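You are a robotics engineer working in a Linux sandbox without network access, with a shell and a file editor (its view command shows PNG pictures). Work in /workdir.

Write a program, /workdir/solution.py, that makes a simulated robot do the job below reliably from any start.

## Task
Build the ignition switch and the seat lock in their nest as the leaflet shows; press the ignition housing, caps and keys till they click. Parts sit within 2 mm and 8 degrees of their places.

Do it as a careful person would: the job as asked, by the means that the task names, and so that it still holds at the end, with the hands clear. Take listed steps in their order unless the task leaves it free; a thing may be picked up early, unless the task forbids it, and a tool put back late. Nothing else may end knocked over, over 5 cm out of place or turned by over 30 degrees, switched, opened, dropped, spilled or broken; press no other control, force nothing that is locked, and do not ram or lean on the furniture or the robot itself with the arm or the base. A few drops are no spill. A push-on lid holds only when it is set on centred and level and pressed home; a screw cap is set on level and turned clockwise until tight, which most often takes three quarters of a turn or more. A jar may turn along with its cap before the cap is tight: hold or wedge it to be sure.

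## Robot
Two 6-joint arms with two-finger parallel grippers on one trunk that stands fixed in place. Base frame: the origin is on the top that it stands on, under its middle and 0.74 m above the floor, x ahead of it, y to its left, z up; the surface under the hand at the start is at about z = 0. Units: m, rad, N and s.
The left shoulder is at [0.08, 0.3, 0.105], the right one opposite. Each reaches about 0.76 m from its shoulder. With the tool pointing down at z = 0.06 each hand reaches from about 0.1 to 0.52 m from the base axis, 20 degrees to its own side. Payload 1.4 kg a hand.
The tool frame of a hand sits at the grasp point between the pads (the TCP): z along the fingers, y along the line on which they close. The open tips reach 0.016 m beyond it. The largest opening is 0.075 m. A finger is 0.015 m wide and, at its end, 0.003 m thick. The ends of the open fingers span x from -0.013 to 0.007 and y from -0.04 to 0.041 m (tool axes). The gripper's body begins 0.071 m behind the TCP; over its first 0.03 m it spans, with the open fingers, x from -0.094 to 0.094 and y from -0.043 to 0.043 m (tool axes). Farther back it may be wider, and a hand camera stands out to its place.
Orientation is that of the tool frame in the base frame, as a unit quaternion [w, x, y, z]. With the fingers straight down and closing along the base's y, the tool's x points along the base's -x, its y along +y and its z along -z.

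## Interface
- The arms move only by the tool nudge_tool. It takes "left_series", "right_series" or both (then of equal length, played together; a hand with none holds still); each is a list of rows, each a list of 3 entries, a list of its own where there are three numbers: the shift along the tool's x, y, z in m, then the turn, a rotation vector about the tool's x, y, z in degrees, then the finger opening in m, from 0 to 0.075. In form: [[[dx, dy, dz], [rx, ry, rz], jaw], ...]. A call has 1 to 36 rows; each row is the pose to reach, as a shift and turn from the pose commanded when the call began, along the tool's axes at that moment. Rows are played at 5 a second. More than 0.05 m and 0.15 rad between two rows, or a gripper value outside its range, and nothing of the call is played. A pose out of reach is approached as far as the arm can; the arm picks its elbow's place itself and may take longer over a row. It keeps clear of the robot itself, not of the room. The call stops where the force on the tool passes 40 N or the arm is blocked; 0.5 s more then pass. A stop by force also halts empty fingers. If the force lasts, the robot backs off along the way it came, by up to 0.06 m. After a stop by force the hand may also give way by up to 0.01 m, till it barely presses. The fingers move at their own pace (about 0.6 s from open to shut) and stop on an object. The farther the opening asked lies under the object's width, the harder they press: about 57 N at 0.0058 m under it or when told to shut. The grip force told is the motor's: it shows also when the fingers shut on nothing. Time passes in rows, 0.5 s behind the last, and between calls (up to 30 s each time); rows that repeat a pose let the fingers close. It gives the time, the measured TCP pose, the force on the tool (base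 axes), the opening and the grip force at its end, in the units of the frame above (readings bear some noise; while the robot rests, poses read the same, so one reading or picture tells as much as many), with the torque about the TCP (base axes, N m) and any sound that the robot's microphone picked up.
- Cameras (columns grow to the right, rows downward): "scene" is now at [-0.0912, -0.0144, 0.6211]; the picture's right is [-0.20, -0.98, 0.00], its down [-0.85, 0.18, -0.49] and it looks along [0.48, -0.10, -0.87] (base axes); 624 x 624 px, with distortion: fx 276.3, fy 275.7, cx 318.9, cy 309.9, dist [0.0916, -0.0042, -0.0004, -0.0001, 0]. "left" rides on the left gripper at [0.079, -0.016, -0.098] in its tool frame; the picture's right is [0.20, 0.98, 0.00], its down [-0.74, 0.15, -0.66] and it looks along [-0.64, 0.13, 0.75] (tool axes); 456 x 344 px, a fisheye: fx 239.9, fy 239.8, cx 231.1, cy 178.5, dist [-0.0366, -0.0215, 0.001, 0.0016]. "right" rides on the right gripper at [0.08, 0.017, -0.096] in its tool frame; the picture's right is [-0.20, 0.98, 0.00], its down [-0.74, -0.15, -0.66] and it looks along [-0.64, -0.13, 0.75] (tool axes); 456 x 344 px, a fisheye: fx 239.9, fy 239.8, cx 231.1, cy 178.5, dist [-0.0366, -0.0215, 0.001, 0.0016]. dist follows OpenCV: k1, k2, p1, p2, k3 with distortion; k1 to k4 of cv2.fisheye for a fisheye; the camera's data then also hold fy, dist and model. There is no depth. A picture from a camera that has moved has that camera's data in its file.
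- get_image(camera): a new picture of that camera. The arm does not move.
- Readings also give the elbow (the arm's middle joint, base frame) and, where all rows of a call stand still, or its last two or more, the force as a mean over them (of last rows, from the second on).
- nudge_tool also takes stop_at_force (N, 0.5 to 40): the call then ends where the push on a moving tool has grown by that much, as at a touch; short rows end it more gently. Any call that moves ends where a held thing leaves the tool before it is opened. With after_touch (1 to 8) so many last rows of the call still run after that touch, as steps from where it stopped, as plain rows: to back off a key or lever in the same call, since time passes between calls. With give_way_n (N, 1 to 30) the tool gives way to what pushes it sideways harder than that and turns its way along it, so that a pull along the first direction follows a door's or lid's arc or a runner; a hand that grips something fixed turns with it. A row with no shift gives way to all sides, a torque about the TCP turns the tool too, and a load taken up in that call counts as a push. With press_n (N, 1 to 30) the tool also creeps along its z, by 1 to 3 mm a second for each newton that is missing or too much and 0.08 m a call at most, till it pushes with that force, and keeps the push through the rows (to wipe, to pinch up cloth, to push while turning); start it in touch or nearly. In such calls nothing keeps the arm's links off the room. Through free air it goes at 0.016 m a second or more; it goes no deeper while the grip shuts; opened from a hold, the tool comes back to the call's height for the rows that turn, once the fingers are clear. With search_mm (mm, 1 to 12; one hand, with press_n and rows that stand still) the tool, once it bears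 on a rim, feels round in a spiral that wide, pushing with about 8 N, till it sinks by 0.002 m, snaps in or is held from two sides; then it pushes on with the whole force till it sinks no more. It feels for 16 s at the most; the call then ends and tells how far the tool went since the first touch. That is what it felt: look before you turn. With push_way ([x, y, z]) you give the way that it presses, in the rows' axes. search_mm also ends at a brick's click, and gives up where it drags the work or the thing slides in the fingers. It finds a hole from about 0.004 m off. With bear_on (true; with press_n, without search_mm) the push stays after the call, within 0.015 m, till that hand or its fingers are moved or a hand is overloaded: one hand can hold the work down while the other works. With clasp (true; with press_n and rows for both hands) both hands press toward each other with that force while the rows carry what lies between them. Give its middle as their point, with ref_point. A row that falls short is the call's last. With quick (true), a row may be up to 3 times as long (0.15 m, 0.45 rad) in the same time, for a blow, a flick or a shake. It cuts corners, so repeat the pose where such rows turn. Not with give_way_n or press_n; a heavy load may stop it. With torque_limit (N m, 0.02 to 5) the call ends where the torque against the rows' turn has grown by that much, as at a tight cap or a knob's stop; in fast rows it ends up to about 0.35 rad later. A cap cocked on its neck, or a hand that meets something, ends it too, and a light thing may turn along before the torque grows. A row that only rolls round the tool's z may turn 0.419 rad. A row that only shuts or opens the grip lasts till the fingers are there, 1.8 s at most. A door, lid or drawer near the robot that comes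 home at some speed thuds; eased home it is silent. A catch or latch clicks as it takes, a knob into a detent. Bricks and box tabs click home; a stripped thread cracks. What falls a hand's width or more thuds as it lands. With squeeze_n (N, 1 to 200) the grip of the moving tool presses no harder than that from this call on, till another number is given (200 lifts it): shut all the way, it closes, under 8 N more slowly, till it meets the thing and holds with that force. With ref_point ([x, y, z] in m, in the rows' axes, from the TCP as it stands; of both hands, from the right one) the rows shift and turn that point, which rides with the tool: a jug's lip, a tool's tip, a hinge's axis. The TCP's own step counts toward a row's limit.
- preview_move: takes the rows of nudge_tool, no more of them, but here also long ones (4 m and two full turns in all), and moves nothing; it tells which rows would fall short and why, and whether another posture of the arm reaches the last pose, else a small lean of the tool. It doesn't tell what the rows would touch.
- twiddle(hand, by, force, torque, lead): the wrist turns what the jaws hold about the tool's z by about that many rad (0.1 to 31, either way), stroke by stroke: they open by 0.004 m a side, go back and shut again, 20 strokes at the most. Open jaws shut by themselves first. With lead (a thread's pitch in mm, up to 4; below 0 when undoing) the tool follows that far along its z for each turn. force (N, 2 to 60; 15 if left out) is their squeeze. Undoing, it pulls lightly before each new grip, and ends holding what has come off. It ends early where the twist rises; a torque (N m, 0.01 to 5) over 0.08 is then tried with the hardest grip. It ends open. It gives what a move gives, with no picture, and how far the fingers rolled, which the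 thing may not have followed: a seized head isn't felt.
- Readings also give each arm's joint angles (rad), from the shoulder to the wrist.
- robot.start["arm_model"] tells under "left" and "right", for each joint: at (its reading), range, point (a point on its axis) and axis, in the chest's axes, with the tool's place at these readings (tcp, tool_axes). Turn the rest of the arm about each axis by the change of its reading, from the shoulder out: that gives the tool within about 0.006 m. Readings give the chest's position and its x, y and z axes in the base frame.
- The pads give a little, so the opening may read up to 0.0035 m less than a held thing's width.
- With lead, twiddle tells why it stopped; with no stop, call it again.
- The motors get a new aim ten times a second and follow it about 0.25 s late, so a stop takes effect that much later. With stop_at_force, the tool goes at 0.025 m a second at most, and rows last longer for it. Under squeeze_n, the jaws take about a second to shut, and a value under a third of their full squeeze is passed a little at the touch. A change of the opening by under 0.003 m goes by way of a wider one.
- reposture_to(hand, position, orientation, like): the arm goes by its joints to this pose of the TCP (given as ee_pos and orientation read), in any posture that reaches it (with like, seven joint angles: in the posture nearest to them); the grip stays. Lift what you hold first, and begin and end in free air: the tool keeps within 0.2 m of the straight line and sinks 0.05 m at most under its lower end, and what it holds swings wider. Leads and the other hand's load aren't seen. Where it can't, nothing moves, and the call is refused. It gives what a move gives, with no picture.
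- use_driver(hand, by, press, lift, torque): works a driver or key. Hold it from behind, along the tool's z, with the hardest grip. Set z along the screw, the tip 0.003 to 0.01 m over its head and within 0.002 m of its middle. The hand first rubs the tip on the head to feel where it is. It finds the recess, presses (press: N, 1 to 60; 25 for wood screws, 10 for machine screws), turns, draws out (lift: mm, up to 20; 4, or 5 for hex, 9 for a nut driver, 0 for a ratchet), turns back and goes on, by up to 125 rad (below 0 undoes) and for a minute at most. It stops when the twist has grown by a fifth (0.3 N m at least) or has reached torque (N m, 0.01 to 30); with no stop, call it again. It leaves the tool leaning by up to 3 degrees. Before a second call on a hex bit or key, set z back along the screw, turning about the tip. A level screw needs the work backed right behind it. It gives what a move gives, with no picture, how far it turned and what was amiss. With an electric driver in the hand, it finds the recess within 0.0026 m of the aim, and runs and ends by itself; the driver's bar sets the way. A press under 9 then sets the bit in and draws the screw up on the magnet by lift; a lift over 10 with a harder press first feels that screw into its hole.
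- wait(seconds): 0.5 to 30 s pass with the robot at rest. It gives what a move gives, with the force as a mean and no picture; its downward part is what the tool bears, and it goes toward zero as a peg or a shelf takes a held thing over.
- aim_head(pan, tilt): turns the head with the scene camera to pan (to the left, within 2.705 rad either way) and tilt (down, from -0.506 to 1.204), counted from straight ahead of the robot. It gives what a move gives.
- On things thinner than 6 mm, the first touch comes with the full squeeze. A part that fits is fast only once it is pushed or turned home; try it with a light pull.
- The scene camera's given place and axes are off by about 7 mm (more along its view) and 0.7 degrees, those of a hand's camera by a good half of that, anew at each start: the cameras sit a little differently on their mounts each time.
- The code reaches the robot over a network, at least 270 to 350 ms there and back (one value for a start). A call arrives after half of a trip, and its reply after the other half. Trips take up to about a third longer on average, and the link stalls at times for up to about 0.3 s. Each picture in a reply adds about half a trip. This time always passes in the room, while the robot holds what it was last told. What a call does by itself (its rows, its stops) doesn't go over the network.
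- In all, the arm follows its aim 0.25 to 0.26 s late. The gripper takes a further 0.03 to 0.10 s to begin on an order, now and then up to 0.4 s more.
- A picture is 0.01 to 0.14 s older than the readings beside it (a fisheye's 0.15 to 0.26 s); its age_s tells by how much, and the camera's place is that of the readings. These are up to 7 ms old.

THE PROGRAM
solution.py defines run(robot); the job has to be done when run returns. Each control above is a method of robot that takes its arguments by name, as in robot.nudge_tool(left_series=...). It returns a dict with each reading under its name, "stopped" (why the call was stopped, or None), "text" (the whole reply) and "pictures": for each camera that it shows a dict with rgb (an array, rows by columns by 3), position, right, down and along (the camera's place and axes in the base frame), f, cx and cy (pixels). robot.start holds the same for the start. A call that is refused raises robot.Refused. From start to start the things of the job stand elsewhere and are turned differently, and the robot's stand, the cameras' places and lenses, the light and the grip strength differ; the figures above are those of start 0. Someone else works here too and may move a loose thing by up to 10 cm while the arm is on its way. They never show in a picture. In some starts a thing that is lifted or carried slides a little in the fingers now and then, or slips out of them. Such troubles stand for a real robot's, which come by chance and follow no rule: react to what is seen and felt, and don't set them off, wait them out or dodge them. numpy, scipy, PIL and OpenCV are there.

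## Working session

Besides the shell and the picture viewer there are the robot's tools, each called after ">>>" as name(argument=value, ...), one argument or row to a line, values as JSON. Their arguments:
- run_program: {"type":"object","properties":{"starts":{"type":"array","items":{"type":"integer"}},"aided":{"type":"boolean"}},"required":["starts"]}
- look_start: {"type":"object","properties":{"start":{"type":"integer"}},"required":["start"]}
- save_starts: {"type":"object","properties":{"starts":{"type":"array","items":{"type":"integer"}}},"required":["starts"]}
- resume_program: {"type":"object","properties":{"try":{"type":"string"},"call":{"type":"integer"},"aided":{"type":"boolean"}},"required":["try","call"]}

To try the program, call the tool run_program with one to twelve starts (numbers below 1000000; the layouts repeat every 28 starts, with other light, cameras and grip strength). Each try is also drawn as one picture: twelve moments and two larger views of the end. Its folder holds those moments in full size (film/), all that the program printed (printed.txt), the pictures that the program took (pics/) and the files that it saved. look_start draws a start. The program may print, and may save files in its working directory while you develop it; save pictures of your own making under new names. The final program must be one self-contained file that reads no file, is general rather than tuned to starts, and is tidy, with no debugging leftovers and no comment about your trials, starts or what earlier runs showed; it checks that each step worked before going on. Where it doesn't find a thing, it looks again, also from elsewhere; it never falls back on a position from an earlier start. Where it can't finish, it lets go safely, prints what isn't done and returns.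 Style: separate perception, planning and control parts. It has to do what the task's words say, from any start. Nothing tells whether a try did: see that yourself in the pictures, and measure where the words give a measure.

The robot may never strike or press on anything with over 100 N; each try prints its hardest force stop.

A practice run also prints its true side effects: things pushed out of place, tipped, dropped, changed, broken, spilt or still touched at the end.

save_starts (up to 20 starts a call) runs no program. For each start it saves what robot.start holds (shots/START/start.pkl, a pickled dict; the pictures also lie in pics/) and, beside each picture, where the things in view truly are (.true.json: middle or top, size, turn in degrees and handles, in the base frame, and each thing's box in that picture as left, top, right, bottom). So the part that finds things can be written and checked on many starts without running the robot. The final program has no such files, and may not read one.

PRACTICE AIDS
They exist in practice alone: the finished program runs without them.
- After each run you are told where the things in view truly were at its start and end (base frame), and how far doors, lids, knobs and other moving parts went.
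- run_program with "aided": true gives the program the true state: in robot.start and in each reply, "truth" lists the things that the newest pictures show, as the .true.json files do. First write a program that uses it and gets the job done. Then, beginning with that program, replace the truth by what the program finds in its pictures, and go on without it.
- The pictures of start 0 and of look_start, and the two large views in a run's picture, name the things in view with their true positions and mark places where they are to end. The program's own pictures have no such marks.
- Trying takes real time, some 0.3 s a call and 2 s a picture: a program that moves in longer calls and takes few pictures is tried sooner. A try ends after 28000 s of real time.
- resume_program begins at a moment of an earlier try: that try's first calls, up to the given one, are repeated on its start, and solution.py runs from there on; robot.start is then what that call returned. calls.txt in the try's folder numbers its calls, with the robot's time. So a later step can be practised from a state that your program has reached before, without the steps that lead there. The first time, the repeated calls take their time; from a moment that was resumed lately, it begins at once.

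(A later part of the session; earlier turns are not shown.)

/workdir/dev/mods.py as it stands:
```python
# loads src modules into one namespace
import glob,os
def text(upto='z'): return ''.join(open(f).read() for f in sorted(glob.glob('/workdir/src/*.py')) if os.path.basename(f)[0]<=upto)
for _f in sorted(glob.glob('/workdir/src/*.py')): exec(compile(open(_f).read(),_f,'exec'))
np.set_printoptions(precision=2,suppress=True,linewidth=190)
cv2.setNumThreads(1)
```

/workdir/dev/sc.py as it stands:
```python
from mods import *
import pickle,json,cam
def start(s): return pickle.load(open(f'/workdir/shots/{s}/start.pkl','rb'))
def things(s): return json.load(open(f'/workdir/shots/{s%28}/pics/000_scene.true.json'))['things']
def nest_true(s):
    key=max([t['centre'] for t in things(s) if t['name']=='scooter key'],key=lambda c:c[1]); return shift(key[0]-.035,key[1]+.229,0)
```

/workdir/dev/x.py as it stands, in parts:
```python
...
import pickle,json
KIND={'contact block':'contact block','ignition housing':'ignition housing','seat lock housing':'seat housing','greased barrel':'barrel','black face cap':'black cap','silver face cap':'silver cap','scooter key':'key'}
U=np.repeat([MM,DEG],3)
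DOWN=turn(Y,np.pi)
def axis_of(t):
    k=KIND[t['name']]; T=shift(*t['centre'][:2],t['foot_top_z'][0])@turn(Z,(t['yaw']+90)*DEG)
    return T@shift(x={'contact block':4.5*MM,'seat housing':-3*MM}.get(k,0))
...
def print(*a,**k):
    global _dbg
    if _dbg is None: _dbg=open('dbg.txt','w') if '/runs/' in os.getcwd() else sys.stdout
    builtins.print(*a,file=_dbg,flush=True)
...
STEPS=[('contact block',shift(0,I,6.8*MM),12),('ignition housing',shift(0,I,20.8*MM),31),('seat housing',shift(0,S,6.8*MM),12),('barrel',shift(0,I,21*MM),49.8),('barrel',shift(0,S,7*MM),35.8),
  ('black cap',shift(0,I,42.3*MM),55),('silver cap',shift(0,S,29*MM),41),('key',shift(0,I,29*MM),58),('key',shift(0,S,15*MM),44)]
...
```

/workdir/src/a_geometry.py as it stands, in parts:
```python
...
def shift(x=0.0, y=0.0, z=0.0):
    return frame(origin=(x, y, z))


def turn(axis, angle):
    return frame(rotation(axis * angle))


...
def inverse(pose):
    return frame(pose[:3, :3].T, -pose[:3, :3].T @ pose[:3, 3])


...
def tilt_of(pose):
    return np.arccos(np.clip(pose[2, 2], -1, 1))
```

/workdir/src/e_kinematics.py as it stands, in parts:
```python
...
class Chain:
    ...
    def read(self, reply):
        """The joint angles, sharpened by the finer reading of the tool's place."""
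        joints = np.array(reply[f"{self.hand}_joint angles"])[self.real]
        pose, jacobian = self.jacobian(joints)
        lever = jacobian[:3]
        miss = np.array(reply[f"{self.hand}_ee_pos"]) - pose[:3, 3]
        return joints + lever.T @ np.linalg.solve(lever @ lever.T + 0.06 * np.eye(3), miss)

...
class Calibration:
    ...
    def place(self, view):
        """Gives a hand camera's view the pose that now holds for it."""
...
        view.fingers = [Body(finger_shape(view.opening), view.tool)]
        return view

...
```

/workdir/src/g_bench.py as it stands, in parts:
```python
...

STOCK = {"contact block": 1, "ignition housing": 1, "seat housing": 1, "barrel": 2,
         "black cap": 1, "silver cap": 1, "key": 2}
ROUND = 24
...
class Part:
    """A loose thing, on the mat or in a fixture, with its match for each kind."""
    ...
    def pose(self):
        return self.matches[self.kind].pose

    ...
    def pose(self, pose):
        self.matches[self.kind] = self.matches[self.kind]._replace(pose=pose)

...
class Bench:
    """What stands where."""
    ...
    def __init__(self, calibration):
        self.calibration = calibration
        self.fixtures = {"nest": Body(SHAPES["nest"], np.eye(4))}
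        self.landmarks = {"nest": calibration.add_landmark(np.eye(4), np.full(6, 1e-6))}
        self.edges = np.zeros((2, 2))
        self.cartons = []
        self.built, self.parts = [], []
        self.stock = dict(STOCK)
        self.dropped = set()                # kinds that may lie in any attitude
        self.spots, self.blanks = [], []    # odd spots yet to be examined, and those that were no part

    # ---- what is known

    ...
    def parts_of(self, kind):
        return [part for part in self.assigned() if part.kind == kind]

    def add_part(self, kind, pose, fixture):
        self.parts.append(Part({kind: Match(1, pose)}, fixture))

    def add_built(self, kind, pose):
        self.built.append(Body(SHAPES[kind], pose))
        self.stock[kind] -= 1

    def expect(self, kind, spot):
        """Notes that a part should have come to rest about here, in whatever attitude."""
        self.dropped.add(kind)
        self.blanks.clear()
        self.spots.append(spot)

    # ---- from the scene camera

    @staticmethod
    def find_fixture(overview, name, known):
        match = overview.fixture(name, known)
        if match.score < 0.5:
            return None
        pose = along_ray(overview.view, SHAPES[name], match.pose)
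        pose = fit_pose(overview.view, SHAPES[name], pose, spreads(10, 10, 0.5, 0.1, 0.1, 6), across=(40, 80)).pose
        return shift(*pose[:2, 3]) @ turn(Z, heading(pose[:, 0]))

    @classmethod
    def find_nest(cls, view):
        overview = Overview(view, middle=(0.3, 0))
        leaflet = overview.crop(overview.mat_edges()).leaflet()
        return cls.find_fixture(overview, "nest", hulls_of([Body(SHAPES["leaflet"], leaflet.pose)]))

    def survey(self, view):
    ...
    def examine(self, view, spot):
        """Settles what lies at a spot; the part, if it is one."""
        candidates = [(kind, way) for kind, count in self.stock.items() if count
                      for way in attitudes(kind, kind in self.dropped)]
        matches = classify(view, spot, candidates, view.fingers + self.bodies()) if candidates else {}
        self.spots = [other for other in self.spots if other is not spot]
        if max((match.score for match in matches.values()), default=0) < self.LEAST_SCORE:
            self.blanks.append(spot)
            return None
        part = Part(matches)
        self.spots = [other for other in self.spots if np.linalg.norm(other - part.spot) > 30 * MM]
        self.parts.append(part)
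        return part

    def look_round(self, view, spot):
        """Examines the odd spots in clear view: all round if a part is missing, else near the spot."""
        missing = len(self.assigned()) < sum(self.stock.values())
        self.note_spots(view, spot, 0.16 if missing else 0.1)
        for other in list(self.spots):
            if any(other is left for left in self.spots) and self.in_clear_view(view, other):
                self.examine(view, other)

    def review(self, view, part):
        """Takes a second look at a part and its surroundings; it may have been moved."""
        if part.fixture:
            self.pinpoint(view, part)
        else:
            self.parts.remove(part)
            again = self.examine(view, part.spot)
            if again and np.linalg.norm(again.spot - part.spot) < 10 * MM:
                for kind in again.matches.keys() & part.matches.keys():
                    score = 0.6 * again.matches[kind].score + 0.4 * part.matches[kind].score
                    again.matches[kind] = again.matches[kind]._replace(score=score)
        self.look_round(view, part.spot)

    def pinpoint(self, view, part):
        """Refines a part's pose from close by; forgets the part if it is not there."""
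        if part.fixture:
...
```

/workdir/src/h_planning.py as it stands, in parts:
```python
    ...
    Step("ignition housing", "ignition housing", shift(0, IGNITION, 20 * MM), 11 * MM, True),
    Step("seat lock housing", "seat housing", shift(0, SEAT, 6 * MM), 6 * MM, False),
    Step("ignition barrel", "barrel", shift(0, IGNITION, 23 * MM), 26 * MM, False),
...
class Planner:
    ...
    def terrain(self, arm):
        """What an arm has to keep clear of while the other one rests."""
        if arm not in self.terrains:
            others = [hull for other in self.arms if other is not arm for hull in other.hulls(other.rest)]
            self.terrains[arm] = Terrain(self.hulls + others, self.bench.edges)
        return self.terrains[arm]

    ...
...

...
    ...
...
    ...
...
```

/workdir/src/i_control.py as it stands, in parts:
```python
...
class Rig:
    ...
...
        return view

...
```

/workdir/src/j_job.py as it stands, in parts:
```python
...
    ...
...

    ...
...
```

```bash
        for points, margin, least, price in ((tips, 2, 0.5 * MM, np.inf), (shanks, 6, 3 * MM, np.inf),
                                             (self.BODY, 12, 4 * MM, np.inf), (tips, 6, 0.5 * MM, 0.5),
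                                             (self.BODY, 24, 10 * MM, 1)):
            able = np.flatnonzero(np.isfinite(cost))
            cost[able[self.terrain(arm).room(poses[able], points, margin) < least]] += price
        return cost

    def first_possible(self, arm, poses):
        """The first of the poses that the open hand can take, or None."""
        cost = self.effort(arm, np.array(poses), WIDE_OPEN - SLACK, lift=0)
        return next((pose for pose, price in zip(poses, cost) if np.isfinite(price)), None)

    def rest_pose(self, arm):
        """Drawn in, and turned as far outward as there is room."""
        side = 1 if arm.hand == "left" else -1
        poses = [shift(*arm.foot[:2]) @ turn(Z, side * angle * DEG) @ downward((radius, 0, 0.12), 0, 0)
                 for angle in range(50, -31, -10) for radius in (0.2, 0.22)]
        roomy = self.terrain(arm).room(np.array(poses), self.BODY, 24) > 0
        return self.first_possible(arm, [pose for pose, fine in zip(poses, roomy) if fine] + poses)

    def calibration_poses(self, arm):
        """Poses that show the nest with all of the arm's joints at various angles."""
        outward = turn(Z, heading(-arm.foot))
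        for azimuth, height, lean, tip in ((0, 110, 8, 0), (40, 85, 0, 5), (-40, 85, 0, -5), (0, 70, -5, 0), (0, 90, 20, 0)):
            pose = self.first_possible(arm, [
                outward @ downward(np.array([ahead, 0, height]) * MM, azimuth * DEG, lean * DEG) @ turn(X, tip * DEG)
                for ahead in range(20, -130, -10)])
            if pose is not None:
                yield pose

    def viewpoint(self, spot):
        """The arm and the pose from which a hand camera best shows a spot, or None."""
        poses = np.array([downward((*spot, 0), azimuth * DEG, lean * DEG) @ shift(x=aside, z=-back)
                          for azimuth in ALL_ROUND for lean in range(-10, 41, 10)
                          for aside, back in ((0.03, 0.075), (0.04, 0.1), (0.09, 0.11))])
        best = None
        for arm in self.arms:
            eyes = (poses @ arm.calibration.mount(arm.hand))[:, :3, 3]
            cost = self.effort(arm, poses, WIDE_OPEN - SLACK, lift=0, travel=0.5)
            cost[self.terrain(arm).room(poses, finger_points(WIDE_OPEN)[0], 24, 35 * MM) < 10 * MM] = np.inf
            sights = np.tile(np.eye(4), (len(poses), 1, 1))
            sights[:, :3, 2], sights[:, :2, 3] = eyes - (*spot, 0), spot
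            cost += 2 * (self.terrain(arm).room(sights, np.outer(np.linspace(0.1, 0.7, 20), Z), 12) < 0)
            cost += 15 * np.linalg.norm(sights[:, :3, 2], axis=1)
            if cost.min() < (best[0] if best else np.inf):
                best = cost.min(), arm, poses[cost.argmin()]
        return best and best[1:]

    def raised(self, arm, pose, height):
        """Joint angles for the pose raised to at least this height, leaning outward if it has to."""
        point = np.append(pose[:2, 3], max(height, pose[2, 3]))
        axis = unit(np.cross(point - arm.foot, Z))
        poses = np.array([frame(rotation(axis * lean * DEG) @ pose[:3, :3], point) for lean in range(0, 40, 4)])
        joints, strain = self.strain(arm, poses, 0.01)
        return [angles for angles, price in zip(joints, strain) if np.isfinite(price)][:1]

    def path(self, arm, goal, opening, load=None):
        """Rows of joint angles to a tool pose: up, across with room to spare, and down.  None if all ways are barred."""
        start, end = arm.pose, arm.joints_for(goal)
        if flat_distance(start, goal) < 15 * MM and np.linalg.norm(end - arm.stance.joints) < 0.3:
            return arm.rows([arm.stance.joints, end])
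        low = np.vstack([*finger_points(round(opening, 3)), *([apply(load.held, SHAPES[load.kind].corners)] if load else [])])
        best = (400, None)
        for height in (0.07, 0.09, 0.11, 0.13, 0.16):
            up, down = self.raised(arm, start, height) or [arm.stance.joints], self.raised(arm, goal, height) or [end]
            inner = self.raised(arm, downward(arm.foot + 0.24 * X, 0, 0), height)
            detours = [[np.array([(1 - share) * up[0][k] + share * down[0][k] if k in (0, 5) else joints[k] for k in range(6)])
                        for share in shares] for joints in inner for shares in ((0.5,), (0, 1))]
            for detour in [[]] + detours:
                poses = np.array([arm.pose_at(joints) for joints in arm.rows(up + detour + down, 0.5)])
                room = partial(self.terrain(arm).room, poses)
                barred = (room(low, 12, 35 * MM) < 8 * MM) | (room(self.BODY, 12) < 0)
                tight = (room(low, 24, 35 * MM) < 20 * MM) | (room(self.BODY, 24) < 10 * MM)
                rows = arm.rows([arm.stance.joints] + up + detour + down + [end])
                best = min(best, (len(rows) + 2 * tight.sum() + 100 * barred.sum(), rows), key=lambda way: way[0])
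        return best[1]


# ======================================================================== planning: a part's way home

# Where a part may be let go: in the nest, or on the mat for a new grip.
Place = namedtuple("Place", "pose depth in_nest cost")
Move = namedtuple("Move", "cost arm grips index place")


class Route:
    """Chooses the arm, the grip and the place for a part; by way of the mat if no grip does for both ends."""

    REGRIP = 4      # the cost of letting a part go and taking it anew

    def __init__(self, planner, step):
        self.planner, self.step = planner, step

    def homes(self):
        """A barrel drops the last bit by itself, and can be turned in its bore with a second grip."""
        _, kind, home, depth, _ = self.step
        if kind != "barrel":
            return [Place(home @ turn(Z, angle), depth, True, 0) for angle in np.arange(SYMMETRY[kind]) * 2 * np.pi / SYMMETRY[kind]]
        return [Place(shift(z=short * MM) @ home @ turn(Z, angle * DEG), depth - short * MM, True,
                      0.1 * short + self.REGRIP * (angle % 180 > 0)) for short in (3, 7, 11, 15) for angle in ALL_ROUND]

    def stopovers(self, pose):
        """Free places on the mat, for the part as it lies or, if it can stand, turned toward upright."""
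        shape, tilt = SHAPES[self.step.kind], tilt_of(pose)
        axis = unit(np.cross(pose[:3, 2], Z)) if abs(pose[2, 2]) < 0.9 else pose[:3, 1]
        turns = [0]
        if self.step.kind in ("barrel", "key"):
            turns = turns if tilt > 45 * DEG else []
        elif tilt > 45 * DEG:
            turns = [0, 70 * DEG, 80 * DEG, 90 * DEG]
        spots = [np.array(spot) for spot in product(np.arange(-0.2, 0.16, 0.05), np.arange(-0.35, 0.36, 0.05))]
        ground = Terrain(self.planner.hulls, self.planner.bench.edges)
        ring = Cone(None, 0, 1, 35).corners
        spots = [spot for spot, room in zip(spots, ground.room(np.array([shift(*spot) for spot in spots]), ring, 24)) if room >= 0]
        chance = np.random.default_rng(0)
        return [Place(resting(shape, turn(Z, chance.uniform(0, 2 * np.pi)) @ turn(axis, angle) @ frame(pose[:3, :3]), spot),
                      0, False, self.REGRIP + 0.3 * abs(wrap(angle, np.pi / 2)) / (10 * DEG))
                for spot in spots for angle in turns for _ in range(4 // len(turns))]

    def takes(self, pose, travel=0.0):
        """The cost of each grip on a part at this pose, for each arm."""
        for arm, grips in product(self.planner.arms, grips_for(self.step.kind, tilt_of(pose) < 25 * DEG)):
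            tools, costs = pose @ grips.poses, np.full(len(grips.poses), np.inf)
            fair = (tools[:, 2, 2] < -0.6) & (np.abs(tools[:, 2, 1]) < 0.2)
            costs[fair] = grips.costs[fair] + self.planner.effort(arm, tools[fair], grips.width, travel=travel)
            yield arm, grips._replace(costs=costs)

    def cheapest(self, takes, places, best=Move(np.inf, *[None] * 4)):
        for place in sorted(places, key=lambda place: place.cost):
            for arm, grips in takes:
                hopeful = np.flatnonzero(grips.costs + place.cost < best.cost)
                if not len(hopeful):
                    continue
                tools = place.pose @ grips.poses[hopeful]
                lift = place.depth + 14 * MM
                costs = grips.costs[hopeful] + place.cost + self.planner.effort(arm, tools, grips.width, lift)
                if costs.min() < best.cost and not place.in_nest:
                    costs += self.onward(place.pose)
                if costs.min() < best.cost:
                    best = Move(costs.min(), arm, grips, hopeful[costs.argmin()], place)
        return best

    def onward(self, pose):
        """What it costs to bring a part home from where it settles when it is let go at this pose."""
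        shape, tilt = SHAPES[self.step.kind], tilt_of(pose)
        if self.step.kind not in ("barrel", "key"):
            settling = turn(unit(np.cross(pose[:3, 2], Z)), wrap(tilt, np.pi / 2))
            pose = resting(shape, settling @ frame(pose[:3, :3]), apply(pose, shape.middle)[:2])
        takes = list(self.takes(pose))
        least = min(grips.costs.min() for _, grips in takes)
        return self.cheapest(takes, self.homes(), Move(least + 3 * self.REGRIP + 4 * tilt, *[None] * 4)).cost

    def best(self, takes, pose):
        move = self.cheapest(takes, self.homes())
        if move.cost > 2 * self.REGRIP and any(np.isfinite(grips.costs).any() for _, grips in takes):
            move = self.cheapest(takes, self.stopovers(pose), move)
        return move

    def pick(self, part):
        return self.best(list(self.takes(part.pose, travel=1.0)), part.pose)

    def put(self, load):
        grips = Grips(load.width, inverse(load.held)[None], np.zeros(1))
        return self.best([(load.arm, grips)], load.arm.pose @ load.held).place
E
python - <<'E'
def sub(f,a,b):
    s=open(f).read(); assert s.count(a)==1,(f,a,s.count(a)); open(f,'w').write(s.replace(a,b))
sub('a_geometry.py',"""from itertools import product
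""","""from copy import copy
from functools import cache, partial
from itertools import product
""")
sub('a_geometry.py',"""from scipy.spatial""","""from scipy.optimize import linear_sum_assignment
from scipy.spatial""")
sub('e_kinematics.py',"""    def joints_for(self, poses, stance):""","""    def place(self, view):
        \"\"\"Gives a hand camera's view the pose that now holds for it.\"\"\"
        view.tool = self.tool(view.stance)
        view.pose = view.tool @ self.mount(view.stance.hand)
        view.fingers = [Body(finger_shape(view.opening), view.tool)]
        return view

    def joints_for(self, poses, stance):""")
open('e_kinematics.py','a').write('''

def mounting(calibration):
    """Convex pieces that enclose the head's pole and the arms' feet."""
    hulls = [rod(np.zeros(3), np.array([-0.15, 0, 0.55]), 0.055), Cone(None, 0, 60, 65, x=15).corners]
    for chain in calibration.chains.values():
        x, y, _ = chain.points[0] / MM
        hulls += [block(None, 0, 25, 45, 110, x, y).corners, Cone(None, 0, 160, 60, x=x, y=y).corners]
    return [apply(calibration.stand, hull) for hull in hulls]
''')
E
cat > i_control.py <<'E'


# ======================================================================== control: the robot

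class Trouble(Exception):
    """A step did not go as it should."""


class Arm:
    """Moves one tool to poses in the world, making up for the friction in its joints."""

    BAND = np.array([4.5, 11, 11, 8, 7, 7.5]) * 1e-3    # how far a joint trails its aim
    PLAY = 0.003                                        # the turn that takes up a joint's play
    ROW = np.array([35 * MM, 0.12])                     # the longest step between two rows

    def __init__(self, rig, chain):
        self.rig, self.calibration, self.chain, self.hand = rig, rig.calibration, chain, chain.hand
        self.stance = Stance(self.hand, chain.read(rig.reply), np.zeros(6))
        self.rest = self.stance.joints
        self.commanded = read_pose(rig.reply, self.hand)
        self.trim = np.zeros(6)
        self.jaw = min(self.opening, WIDE_OPEN)

    @property
    def pose(self):
        return self.calibration.tool(self.stance)

    @property
    def foot(self):
        return apply(self.calibration.footing(self.hand), self.chain.points[0]) * (1, 1, 0)

    @property
    def opening(self):
        return max(0.0, self.rig.reply[f"{self.hand}_opening"])

    @property
    def resting(self):
        return np.abs(self.stance.joints - self.rest).max() < 0.05

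    def pose_at(self, joints):
        return self.calibration.tool(self.stance._replace(joints=joints))

    def hulls(self, joints):
        return [apply(self.calibration.stand, hull) for hull in self.chain.hulls(joints)]

    def joints_for(self, pose):
        joints = self.calibration.joints_for(pose, self.stance)
        if not np.isfinite(joints).all():
            raise Trouble(f"the {self.hand} arm cannot reach its aim")
        return joints

    def rows(self, waypoints, pace=1.0):
        """Joint angles that lead straight from each waypoint to the next, and linger there."""
        rows = []
        for start, goal in zip(waypoints, waypoints[1:]):
            poses = [self.chain.pose(joints) for joints in np.linspace(start, goal, 7)]
            steps = np.array([untwist(inverse(a) @ b) for a, b in zip(poses, poses[1:])])
            length = (6 * np.linalg.norm(steps.reshape(-1, 2, 3), axis=2) / self.ROW).max() / pace
            if length > 0.01:
                rows += list(np.linspace(start, goal, int(length) + 2)[1:]) + [goal]
        return rows or waypoints[-1:]

    def note(self, reply):
        joints = self.chain.read(reply)
        sides = np.clip(self.stance.sides + (joints - self.stance.joints) / self.PLAY, -1, 1)
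        self.stance = Stance(self.hand, joints, sides)

    def play(self, aims, jaw=None, **options):
        """Sends the tool through poses of the base frame.  Only a call that presses may be stopped."""
        self.jaw = self.jaw if jaw is None else min(jaw, WIDE_OPEN)
        aims = [pose for a, b in zip([self.commanded] + aims, aims) for pose in between(a, b, 45 * MM, 0.14)]
        for first in range(0, len(aims), 36):
            batch = aims[first:first + 36]
            steps = [untwist(inverse(self.commanded) @ aim) for aim in batch]
            rows = [[list(step[:3]), list(step[3:] / DEG), self.jaw] for step in steps]
            reply = self.rig.call("nudge_tool", **{f"{self.hand}_series": rows}, **options)
            self.commanded = batch[-1]
            short = any("out of reach" in name for name in reply)
            if reply["stopped"] or short:
                self.commanded, self.trim = read_pose(reply, self.hand), np.zeros(6)
                if "press_n" not in options:
                    raise Trouble(reply["stopped"] or f"the {self.hand} arm fell short")
        return reply

    def follow(self, path, jaw=None):
        """Goes through rows of joint angles, each joint's aim running ahead by its friction."""
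        aim = self.chain.solve(self.commanded)
        aim = np.where(np.isfinite(aim), aim, self.stance.joints) - self.trim
        last, sides, aims = self.stance.joints.copy(), self.stance.sides.copy(), []
        for joints in path:
            moving = np.abs(joints - last) > 0.0015
            aim = np.where(moving, joints + np.sign(joints - last) * self.BAND, aim)
            sides = np.where(moving, np.clip(sides + (joints - last) / self.PLAY, -1, 1), sides)
            last = np.where(moving, joints, last)
            aims.append(self.chain.pose(np.clip(aim + self.trim, self.chain.low, self.chain.high)))
        self.play(aims, jaw)
        self.stance = self.stance._replace(sides=sides)

    def line(self, pose, step):
        """Goes straight to a pose, by this much a row."""
        path = [self.joints_for(stop) for stop in between(self.pose, pose, step, self.ROW[1])]
        self.follow(path + path[-1:])

    def rise(self, height):
        """Goes straight up by the height, or as far as the arm reaches."""
        for share in (1, 0.8, 0.6, 0.4, 0.2):
            goal = shift(z=height * share) @ self.pose
            joints = self.calibration.joints_for(goal, self.stance)
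            if ((joints > self.chain.low) & (joints < self.chain.high)).all() and joints[2] > 0.3:
                return self.line(goal, 12 * MM)

    def miss(self, pose, point):
        """How far the tool is from a pose, judged at one of its points; height and turn count less."""
        offset = apply(self.pose, point) - apply(pose, point)
        askew = np.linalg.norm(rotvec(self.pose[:3, :3].T @ pose[:3, :3]))
        return max(np.linalg.norm(offset * (1, 1, 0.5)), askew / 25)

    def settle(self, pose, point, tolerance, tries):
        """Comes down to a pose from just above it, until it misses by less than the tolerance."""
        for _ in range(tries):
            goal = self.joints_for(pose)
            back = self.joints_for(shift(z=8 * MM) @ pose) - goal
            back[[0, 4, 5]] = 0
            back = np.where(back < 0, -1, 1) * np.maximum(np.abs(back), 0.008)
            self.follow(self.rows([self.stance.joints, goal + back]) + [goal + back / 2, goal, goal])
            self.trim += 0.5 * np.clip(goal - self.stance.joints, -0.02, 0.02)
            if self.miss(pose, point) < tolerance:
                break

    def press(self, force, rows, **options):
        """Presses straight down; whether something clicked."""
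        down = self.commanded[:3, :3].T @ self.calibration.footing(self.hand)[:3, :3].T @ -Z
        reply = self.play([self.commanded] * rows, press_n=force, push_way=list(down), **options)
        return "snap" in (reply.get("heard") or "")

    def relax(self):
        """Takes the aim back to where the tool is, so that it no longer presses."""
        reply = self.rig.reply
        self.rig.call("reposture_to", hand=self.hand, position=list(reply[f"{self.hand}_ee_pos"]),
                      orientation=list(reply[f"{self.hand}_orientation"]), like=list(reply[f"{self.hand}_joint angles"]))
        self.commanded, self.trim = read_pose(reply, self.hand), np.zeros(6)

    def set_jaw(self, opening):
        self.play([self.commanded] * 2, opening)


class Rig:
    """The robot: its latest readings, its arms and its cameras."""

    def __init__(self, robot):
        self.robot, self.reply = robot, robot.start
        chains = {hand: Chain(robot.start, hand) for hand in HANDS}
        mounts = {hand: inverse(read_pose(robot.start, hand)) @ View(robot.start["pictures"][hand]).pose for hand in HANDS}
        self.calibration = Calibration(chains, mounts, np.eye(4))
        self.arms = [Arm(self, chains[hand]) for hand in HANDS]

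    def call(self, name, **arguments):
        try:
            self.reply = getattr(self.robot, name)(**arguments)
        except self.robot.Refused as refusal:
            raise Trouble(f"{name} was refused: {refusal}") from refusal
        for arm in self.arms:
            arm.note(self.reply)
        return self.reply

    def picture(self, camera):
        return self.robot.get_image(camera=camera)["pictures"][camera]

    def hulls(self, but=None):
        return mounting(self.calibration) + [hull for arm in self.arms if arm is not but for hull in arm.hulls(arm.stance.joints)]

    def scene_view(self, picture):
        view = View(picture)
        view.pose, view.robot = self.calibration.stand @ view.pose, self.hulls()
        return view

    def hand_view(self, arm):
        view = View(self.picture(arm.hand))
        view.stance, view.opening = arm.stance, arm.opening
        self.calibration.place(view)
        view.robot = self.hulls(but=arm) + hulls_of(view.fingers)
        return view
E
cat > j_job.py <<'E'


# ======================================================================== control: the job

class Builder:
    """Finds the parts and builds them in, one step after the other."""

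    ATTEMPTS = 8
    HEAD_AIMS = [(0, 1.05), (0.4, 1.0), (-0.4, 1.0), (0, 0.8)]

    def __init__(self, robot):
        self.rig = Rig(robot)
        self.bench = None
        self.load = None
        self.shunned = []       # tool poses that have been of no use in this step

    def planner(self, but=None):
        return Planner(self.bench, self.rig.arms, self.shunned, but)

    # ---- moving about

    def travel(self, arm, pose, opening=None):
        path = self.planner().path(arm, pose, arm.opening if opening is None else opening, self.load)
        if path is None:
            self.shunned.append(pose)
            raise Trouble(f"the {arm.hand} arm has no clear way")
        arm.follow(path, opening)

    def move(self, arm, pose, opening=None):
        """Only one arm is out at a time."""
        for other in self.rig.arms:
            if other is not arm and not other.resting:
                self.park(other)
        self.travel(arm, pose, opening)

    def park(self, arm):
        pose = self.planner().rest_pose(arm)
        if pose is None:
            raise Trouble(f"the {arm.hand} arm has no place to rest")
        self.travel(arm, pose)
        arm.rest = arm.stance.joints

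    def park_both(self):
        for arm in self.rig.arms:
            if not arm.resting:
                self.park(arm)

    # ---- finding things

    def scene_pictures(self):
        yield self.rig.robot.start["pictures"]["scene"]
        for pan, tilt in self.HEAD_AIMS:
            self.rig.call("aim_head", pan=pan, tilt=tilt)
            yield self.rig.picture("scene")

    def prepare(self):
        """Finds the nest, surveys the bench, and calibrates both arms on the nest."""
        for picture in self.scene_pictures():
            nest = Bench.find_nest(self.rig.scene_view(picture))
            if nest is not None:
                break
        else:
            raise Trouble("the nest is not to be seen")
        self.rig.calibration.stand = inverse(nest)
        self.bench = Bench(self.rig.calibration)
        self.bench.survey(self.rig.scene_view(picture))
        for arm in self.rig.arms:
            self.park(arm)
        self.bench.survey(self.rig.scene_view(self.rig.picture("scene")))
        for arm in self.rig.arms:
            self.calibrate(arm)

    def calibrate(self, arm):
        sightings = 0
        for _ in range(2):
            for pose in self.planner().calibration_poses(arm):
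                self.move(arm, pose, WIDE_OPEN)
                view = self.rig.hand_view(arm)
                self.bench.sight_fingers(view)
                sightings += self.bench.sight_fixture(view, "nest")
            if sightings >= 4:
                return
        raise Trouble(f"the {arm.hand} camera does not make out the nest")

    def look_at(self, spot):
        """Shows a spot to a hand camera, each time from elsewhere."""
        found = self.planner().viewpoint(spot)
        if found is None:
            self.bench.dismiss(spot)
            return
        arm, pose = found
        self.move(arm, pose, WIDE_OPEN)
        self.shunned.append(pose)
        view = self.rig.hand_view(arm)
        if any(spot is other for other in self.bench.spots):
            self.bench.examine(view, spot)
        self.bench.look_round(view, spot)

    def search(self, kind, hint):
        """Looks ever more widely, pausing after each look."""
        yield
        self.look_at(hint)
        yield
        for fallen in (False, True):
            self.park_both()
            self.bench.blanks.clear()
            if fallen:
                self.bench.dropped.add(kind)
            self.bench.survey(self.rig.scene_view(self.rig.picture("scene")))
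            yield
        spots = np.array(list(product(*(np.arange(low + 0.08, high, 0.15) for low, high in self.bench.edges.T))))
        self.bench.blanks.clear()
        for spot in sorted(spots, key=lambda spot: np.linalg.norm(spot - hint)):
            self.look_at(spot)
            yield

    def find(self, kind):
        """The known parts of a kind, once all odd spots are examined."""
        for _ in self.search(kind, self.bench.last_seen):
            while self.bench.spots:
                hands = [arm.pose[:2, 3] for arm in self.rig.arms if not arm.resting] or [np.zeros(2)]
                self.look_at(min(self.bench.spots, key=lambda spot: np.linalg.norm(spot - hands[0])))
            parts = self.bench.parts_of(kind)
            if parts:
                return parts
        raise Lost(f"no {kind} is to be seen")

    # ---- handling a part

    def approach(self, step):
        """Brings a hand over a part that it has just seen there; the part and the move."""
        seen = []
        for _ in range(6):
            parts = self.find(step.kind)
            parts = [part for part in parts if part.fixture == "nest"] or parts
            move, part = min(((Route(self.planner(but=part), step).pick(part), part) for part in parts),
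                             key=lambda pair: pair[0].cost)
            if move.arm is None:
                self.bench.forget(part)
                raise Trouble(f"no grip on the {step.kind} can be reached")
            hover = shift(z=HOVER) @ part.pose @ move.grips.poses[move.index]
            if part in seen and move.arm.miss(hover, np.zeros(3)) < 12 * MM:
                return part, move
            self.move(move.arm, hover, move.grips.width + SLACK + 6 * MM)
            seen = self.bench.review(self.rig.hand_view(move.arm), part)
        raise Trouble(f"the {step.kind} keeps changing its place")

    def pick(self, step):
        part, (_, arm, grips, index, _) = self.approach(step)
        grip, tips = grips.poses[index], np.array([0, 0, 16 * MM])
        arm.set_jaw(grips.width + SLACK)
        top = apply(part.pose, part.body.shape.corners)[:, 2].max()
        above = shift(z=max(top - apply(part.pose @ grip, tips)[2], 0) + 7 * MM)
        for _ in range(3):
            arm.settle(above @ part.pose @ grip, tips, 1.2 * MM, 2)
            if not self.bench.pinpoint(self.rig.hand_view(arm), part):
                raise Trouble(f"the {step.kind} is no longer there")
            if arm.miss(above @ part.pose @ grip, tips) < 2.5 * MM:
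                break
        aim = part.pose @ grip
        self.shunned.append(aim)
        arm.line(aim, 8 * MM)
        if arm.pose[2, 3] > aim[2, 3] + 4 * MM:
            raise Trouble(f"the fingers met something on their way to the {step.kind}")
        held = inverse(arm.pose) @ part.pose
        held = shift(y=-apply(held, apply(grip, tips))[1]) @ held
        arm.set_jaw(0)
        self.bench.forget(part)
        if abs(arm.opening + MM - grips.width) > 3.2 * MM:
            arm.set_jaw(max(arm.opening, grips.width) + SLACK)
            raise Trouble(f"the grip on the {step.kind} has the wrong width")
        self.shunned.pop()
        self.bench.dismiss(self.bench.spots[-1], blank=False)
        self.load = Load(arm, step.kind, held, grips.width)
        arm.rise(HOVER - 5 * MM)
        self.watch_load(spreads(2.5, 0.6, 2, 0.7, 2, 6))

    def has_load(self):
        """Whether the part is still in the hand; if it has fallen, that is noted."""
        if self.load and self.load.arm.opening < min(self.load.width * 0.5, self.load.width - 3 * MM):
            self.bench.expect(self.load.kind, self.load.arm.pose[:2, 3])
            self.load = None
        return self.load is not None

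    def watch_load(self, spread, over_nest=False):
        """Sees how the part sits in the hand."""
        if not self.has_load():
            raise Trouble("the part has slipped out")
        arm, kind, held, _ = self.load
        view = self.rig.hand_view(arm)
        if over_nest:
            self.bench.sight_fixture(view, "nest", [Body(SHAPES[kind], view.tool @ held)])
        self.load = self.load._replace(held=self.bench.in_hand(view, kind, held, spread))

    def tool_at(self, place, height):
        """The tool's pose that has the part at this height over a place."""
        return shift(z=height) @ place.pose @ inverse(self.load.held)

    def gap(self, place):
        return (self.load.arm.pose @ self.load.held)[2, 3] - place.pose[2, 3]

    def align(self, step):
        """Brings the part to just above a place, until a look shows that it is there."""
        arm, place = self.load.arm, None
        for _ in range(6):
            if place is None or arm.miss(self.tool_at(place, place.depth + 8 * MM), self.load.held[:3, 3]) > 6 * MM:
                place = Route(self.planner(), step).put(self.load)
                if place is None:
                    raise Trouble(f"the {step.kind} cannot be put down as it is held")
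                self.move(arm, self.tool_at(place, place.depth + 14 * MM))
            else:
                arm.settle(self.tool_at(place, place.depth + 2.5 * MM), self.load.held[:3, 3], 0.6 * MM, 3)
            self.watch_load(spreads(0.7, 0.3, 0.7, 0.5, 1, 2), place.in_nest)
            if arm.miss(self.tool_at(place, place.depth + 2.5 * MM), self.load.held[:3, 3]) < 1.2 * MM:
                break
        return place

    def lower(self, place):
        """Lowers the part as far as it goes freely; whether it got there."""
        for height in sorted({max(place.depth - 7.5 * MM, -MM), -MM}, reverse=True):
            self.load.arm.line(self.tool_at(place, height), 5 * MM)
            if self.gap(place) > height + 3.5 * MM:
                return False
        return True

    def insert(self, step, place):
        """Puts the part in, feeling for the way where it has to; whether it went home."""
        arm = self.load.arm
        if not step.clicks and self.lower(place):
            return True
        clicked = arm.press(12, 2, search_mm=4)
        if step.clicks and not clicked and self.has_load() and self.gap(place) < place.depth - 2.5 * MM:
            clicked = arm.press(18, 8)
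        arm.relax()
        return self.has_load() and (clicked if step.clicks else self.gap(place) < 3 * MM)

    def release(self):
        """Lets the part go and leaves it; where it was let go."""
        (arm, _, held, width), self.load = self.load, None
        pose = arm.pose @ held
        arm.set_jaw(width + SLACK)
        arm.rise(HOVER)
        return pose

    def put(self, step):
        """Takes the part home, or to a stopover; whether it is home."""
        arm, place = self.load.arm, self.align(step)
        if not place.in_nest:
            self.lower(place)
            self.bench.expect(step.kind, apply(self.release(), SHAPES[step.kind].middle)[:2])
            return False
        if not self.insert(step, place):
            raise Trouble(f"the {step.name} does not go home")
        self.release()
        expected = place.pose if step.kind == "barrel" else step.home
        fit = self.bench.in_nest(self.rig.hand_view(arm), step.kind, expected)
        return self.judge(step, fit)

    def judge(self, step, fit):
        return True

    def back_off(self):
        self.has_load()
        for arm in self.rig.arms:
            if arm.pose[2, 3] < 0.1:
                arm.rise(HOVER)

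    def build(self, step):
        self.shunned.clear()
        for _ in range(self.ATTEMPTS):
            try:
                if not self.has_load():
                    self.pick(step)
                if self.put(step):
                    self.bench.add_built(step.kind, step.home)
                    return
            except Lost:
                raise
            except Trouble as trouble:
                print(f"{step.name}: {trouble}; trying again")
                self.back_off()
        raise Trouble(f"the {step.name} could not be built in")


class Lost(Trouble):
    """A part is nowhere to be seen."""


def run(robot):
    builder, steps = Builder(robot), list(STEPS)
    try:
        builder.prepare()
        while steps:
            builder.build(steps[0])
            steps.pop(0)
    except Trouble as trouble:
        print(f"Stopped: {trouble}.  Not done: {', '.join(step.name for step in steps)}.")
    builder.park_both()
E
```

```text
(no output)
```

```bash
cd /workdir/src; cat > /tmp/ed.py <<'E'
def sub(f,a,b):
    f='/workdir/src/'+f; s=open(f).read(); assert s.count(a)==1,(f,a,s.count(a)); open(f,'w').write(s.replace(a,b))
E
cp /tmp/ed.py /workdir/dev/ed.py; cd /workdir/dev; python - <<'E'
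from ed import sub
sub('g_bench.py','''        self.spots, self.blanks = [], []    # odd spots yet to be examined, and those that were no part
''','''        self.spots, self.blanks = [], []    # odd spots yet to be examined, and those that were no part
        self.last_seen = np.zeros(2)        # where a part last went missing
''')
sub('g_bench.py','''        self.blanks.clear()
        self.spots.append(spot)
''','''        self.blanks.clear()
        self.spots.append(spot)
        self.last_seen = spot

    def forget(self, part):
        """Leaves it to the next look what there is in a part's place."""
        self.parts.remove(part)
        self.spots.append(part.spot)
        self.last_seen = part.spot

    def dismiss(self, spot):
        self.spots = [other for other in self.spots if other is not spot]
        self.blanks.append(spot)
''')
sub('g_bench.py','''        self.spots = [other for other in self.spots if other is not spot]
        if max((match.score for match in matches.values()), default=0) < self.LEAST_SCORE:
            self.blanks.append(spot)
            return None
        part = Part(matches)
        self.spots = [other for other in self.spots if np.linalg.norm(other - part.spot) > 30 * MM]
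''','''        if max((match.score for match in matches.values()), default=0) < self.LEAST_SCORE:
            self.dismiss(spot)
            return None
        part = Part(matches)
        self.spots = [other for other in self.spots if other is not spot and np.linalg.norm(other - part.spot) > 30 * MM]
''')
sub('g_bench.py','''        """Takes a second look at a part and its surroundings; it may have been moved."""
        if part.fixture:
            self.pinpoint(view, part)
        else:
            self.parts.remove(part)
            again = self.examine(view, part.spot)
''','''        """Takes a second look at a part, which may have been moved, and round it; the part as it is now."""
        if part.fixture:
            again = part if self.pinpoint(view, part) else None
        else:
            self.forget(part)
            again = self.examine(view, self.spots[-1])
''')
sub('g_bench.py','''        self.look_round(view, part.spot)

''','''        self.look_round(view, part.spot)
        return again

''')
sub('g_bench.py','''            self.parts.remove(part)
            self.spots.append(part.spot)
            return False
''','''            self.forget(part)
            return False
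''')
sub('j_job.py','''        seen = []
''','''        seen = None
''')
sub('j_job.py','''if part in seen and''','''if part is seen and''')
sub('j_job.py','''        self.bench.forget(part)
        if abs(arm.opening + MM - grips.width) > 3.2 * MM:
''','''        if abs(arm.opening + MM - grips.width) > 3.2 * MM:
''')
sub('j_job.py','''        self.bench.dismiss(self.bench.spots[-1], blank=False)
''','''        self.bench.parts.remove(part)
''')
E
cat > p1.py <<'E'
# offline planner test on saved starts with true part poses
from x import *
import sc,sys,time
class R:
    Refused=KeyError
def world(s):
    r=R(); r.start=sc.start(s); B=Builder(r); rig=B.rig; pic=r.start['pictures']['scene']
    nest=Bench.find_nest(rig.scene_view(pic)); rig.calibration.stand=inverse(nest); B.bench=b=Bench(rig.calibration); b.survey(rig.scene_view(pic))
    Nt=sc.nest_true(s); ns=len(b.spots)
    for t in sc.things(s):
        if t['name'] in KIND and KIND[t['name']]!='key': b.add_part(KIND[t['name']],inverse(Nt)@axis_of(t),None)
    b.spots=[]
    return B,b,ns
def jump(arm,q): arm.stance=arm.stance._replace(joints=q)
if __name__=='__main__':
  for s in map(int,sys.argv[1:]):
    t0=time.time(); B,b,ns=world(s); out=[]
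    for a in B.rig.arms:
        P=B.planner(); p=P.rest_pose(a); path=P.path(a,p,.075); jump(a,path[-1]); a.rest=path[-1]; out.append('%.0f/%d'%(path[-1][0]/DEG,len(path)))
    out.append('cal %s'%[len(list(B.planner().calibration_poses(a))) for a in B.rig.arms])
    out.append('view %s'%''.join('.' if B.planner().viewpoint(p.spot) else 'X' for p in b.parts))
    for st in STEPS:
        for it in range(3):
            ps=b.parts_of(st.kind)
            if not ps: out.append('none'); break
            m,part=min(((Route(B.planner(but=p),st).pick(p),p) for p in ps),key=lambda x:x[0].cost)
            if m.arm is None: out.append('XXX'); b.parts.remove(part); break
            g=m.grips.poses[m.index]; a=m.arm; lean=tilt_of(part.pose@g@DOWN)/DEG
            p1=B.planner().path(a,shift(z=HOVER)@part.pose@g,m.grips.width+SLACK); b.parts.remove(part)
            if p1: jump(a,p1[-1])
            load=Load(a,st.kind,inverse(g),m.grips.width); p2=B.planner().path(a,shift(z=m.place.depth+.014)@m.place.pose@g,m.grips.width,load)
            out.append('%s%.1f%s%s%s%s'%(a.hand[0],m.cost,'@%.0f'%lean if lean>3 else '','' if m.place.in_nest else 'S','' if p1 else '!1','' if p2 else '!2')); jump(a,a.rest)
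            if m.place.in_nest: break
            b.add_part(st.kind,m.place.pose,None)
        b.add_built(st.kind,st.home)
    builtins.print(s,ns,len(b.cartons),*out,'%.0fs'%(time.time()-t0))
E
export OMP_NUM_THREADS=1; python p1.py 0 4
```

```text
Traceback (most recent call last):
  File "/workdir/dev/p1.py", line 24, in <module>
    ps=b.parts_of(st.kind)
                  ^^^^^^^
AttributeError: 'tuple' object has no attribute 'kind'
```

```bash
cd /workdir/dev; cat > y.py <<'E'
# dev helpers on top of src
from mods import *
import pickle,json,builtins,sys,time
KIND={'contact block':'contact block','ignition housing':'ignition housing','seat lock housing':'seat housing','greased barrel':'barrel','black face cap':'black cap','silver face cap':'silver cap','scooter key':'key'}
U=np.repeat([MM,DEG],3)
DOWN=turn(Y,np.pi)
def axis_of(t):
    k=KIND[t['name']]; T=shift(*t['centre'][:2],t['foot_top_z'][0])@turn(Z,(t['yaw']+90)*DEG)
    return T@shift(x={'contact block':4.5*MM,'seat housing':-3*MM}.get(k,0))
E
sed -i 's/^from x import \*/from y import */' p1.py; export OMP_NUM_THREADS=1; python p1.py 0 4
```

```text
0 16 1 -21/7 -49/10 cal [5, 5] view ......... r4.8S l0.6 l1.9@10 r0.5 r0.8 r0.9 r1.1 r1.0 r0.6 r0.5 34s
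4 11 0 -31/8 -49/10 cal [5, 5] view ......... l0.8 l0.7 l0.8 r0.9 l1.1@10 r1.0 r1.0 r0.6 r0.6 28s
```

```bash
cd /workdir/dev; cat > p2.py <<'E'
from p1 import *
import cProfile,pstats
B,b,ns=world(0); a=B.rig.arms[0]; P=B.planner(); T=P.terrain(a)
print(b.edges,a.foot,[ (h.min(0),h.max(0)) for h in b.cartons])
im=cv2.applyColorMap(np.clip(T.heights[2]**.5*400,0,255).astype(np.uint8),cv2.COLORMAP_JET)[::-1,::-1]
sc_=cv2.imread('/workdir/shots/0/pics/000_scene.png')
cv2.imwrite('/tmp/a.png',np.hstack([cv2.resize(im,(998,624)),sc_]))
pr=cProfile.Profile(); pr.enable()
for p in b.parts[:4]: B.planner().viewpoint(p.spot)
for st in STEPS[1:6]:
    p=b.parts_of(st.kind)[0]; m=Route(B.planner(but=p),st).pick(p); B.planner().path(m.arm,shift(z=HOVER)@p.pose@m.grips.poses[m.index],.04)
pr.disable(); pstats.Stats(pr).sort_stats('cumtime').print_stats(16)
E
OMP_NUM_THREADS=1 python p2.py | cut -c1-150
```

```text
[[-0.34 -0.59]
 [ 0.45  0.59]] [-0.24  0.4   0.  ] [(array([0.31, 0.4 , 0.  ]), array([0.45, 0.43, 0.1 ]))]
         2121636 function calls in 8.738 seconds

   Ordered by: cumulative time
   List reduced from 220 to 16 due to restriction <16>

   ncalls  tottime  percall  cumtime  percall filename:lineno(function)
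        5    0.017    0.003    5.178    1.036 /workdir/src/h_planning.py:200(path)
     1926    0.012    0.000    3.012    0.002 /workdir/src/i_control.py:40(pose_at)
     1931    0.022    0.000    2.985    0.002 /workdir/src/e_kinematics.py:139(tool)
       77    0.027    0.000    2.660    0.035 /workdir/src/h_planning.py:132(effort)
     2170    0.038    0.000    2.483    0.001 /workdir/src/e_kinematics.py:133(joint_errors)
     2170    0.262    0.000    2.426    0.001 /workdir/src/e_kinematics.py:81(load)
        5    0.000    0.000    2.339    0.468 /workdir/src/h_planning.py:302(pick)
     7274    1.071    0.000    1.901    0.000 /workdir/src/e_kinematics.py:27(forward)
      476    0.001    0.000    1.823    0.004 /workdir/src/h_planning.py:116(terrain)
       23    0.010    0.000    1.739    0.076 /workdir/src/h_planning.py:84(__init__)
       15    0.002    0.000    1.641    0.109 /workdir/src/h_planning.py:263(takes)
       92    1.484    0.016    1.484    0.016 {dilate}
     5081    0.011    0.000    1.346    0.000 /workdir/src/e_kinematics.py:37(pose)
        4    0.020    0.005    1.182    0.296 /workdir/src/h_planning.py:174(viewpoint)
```

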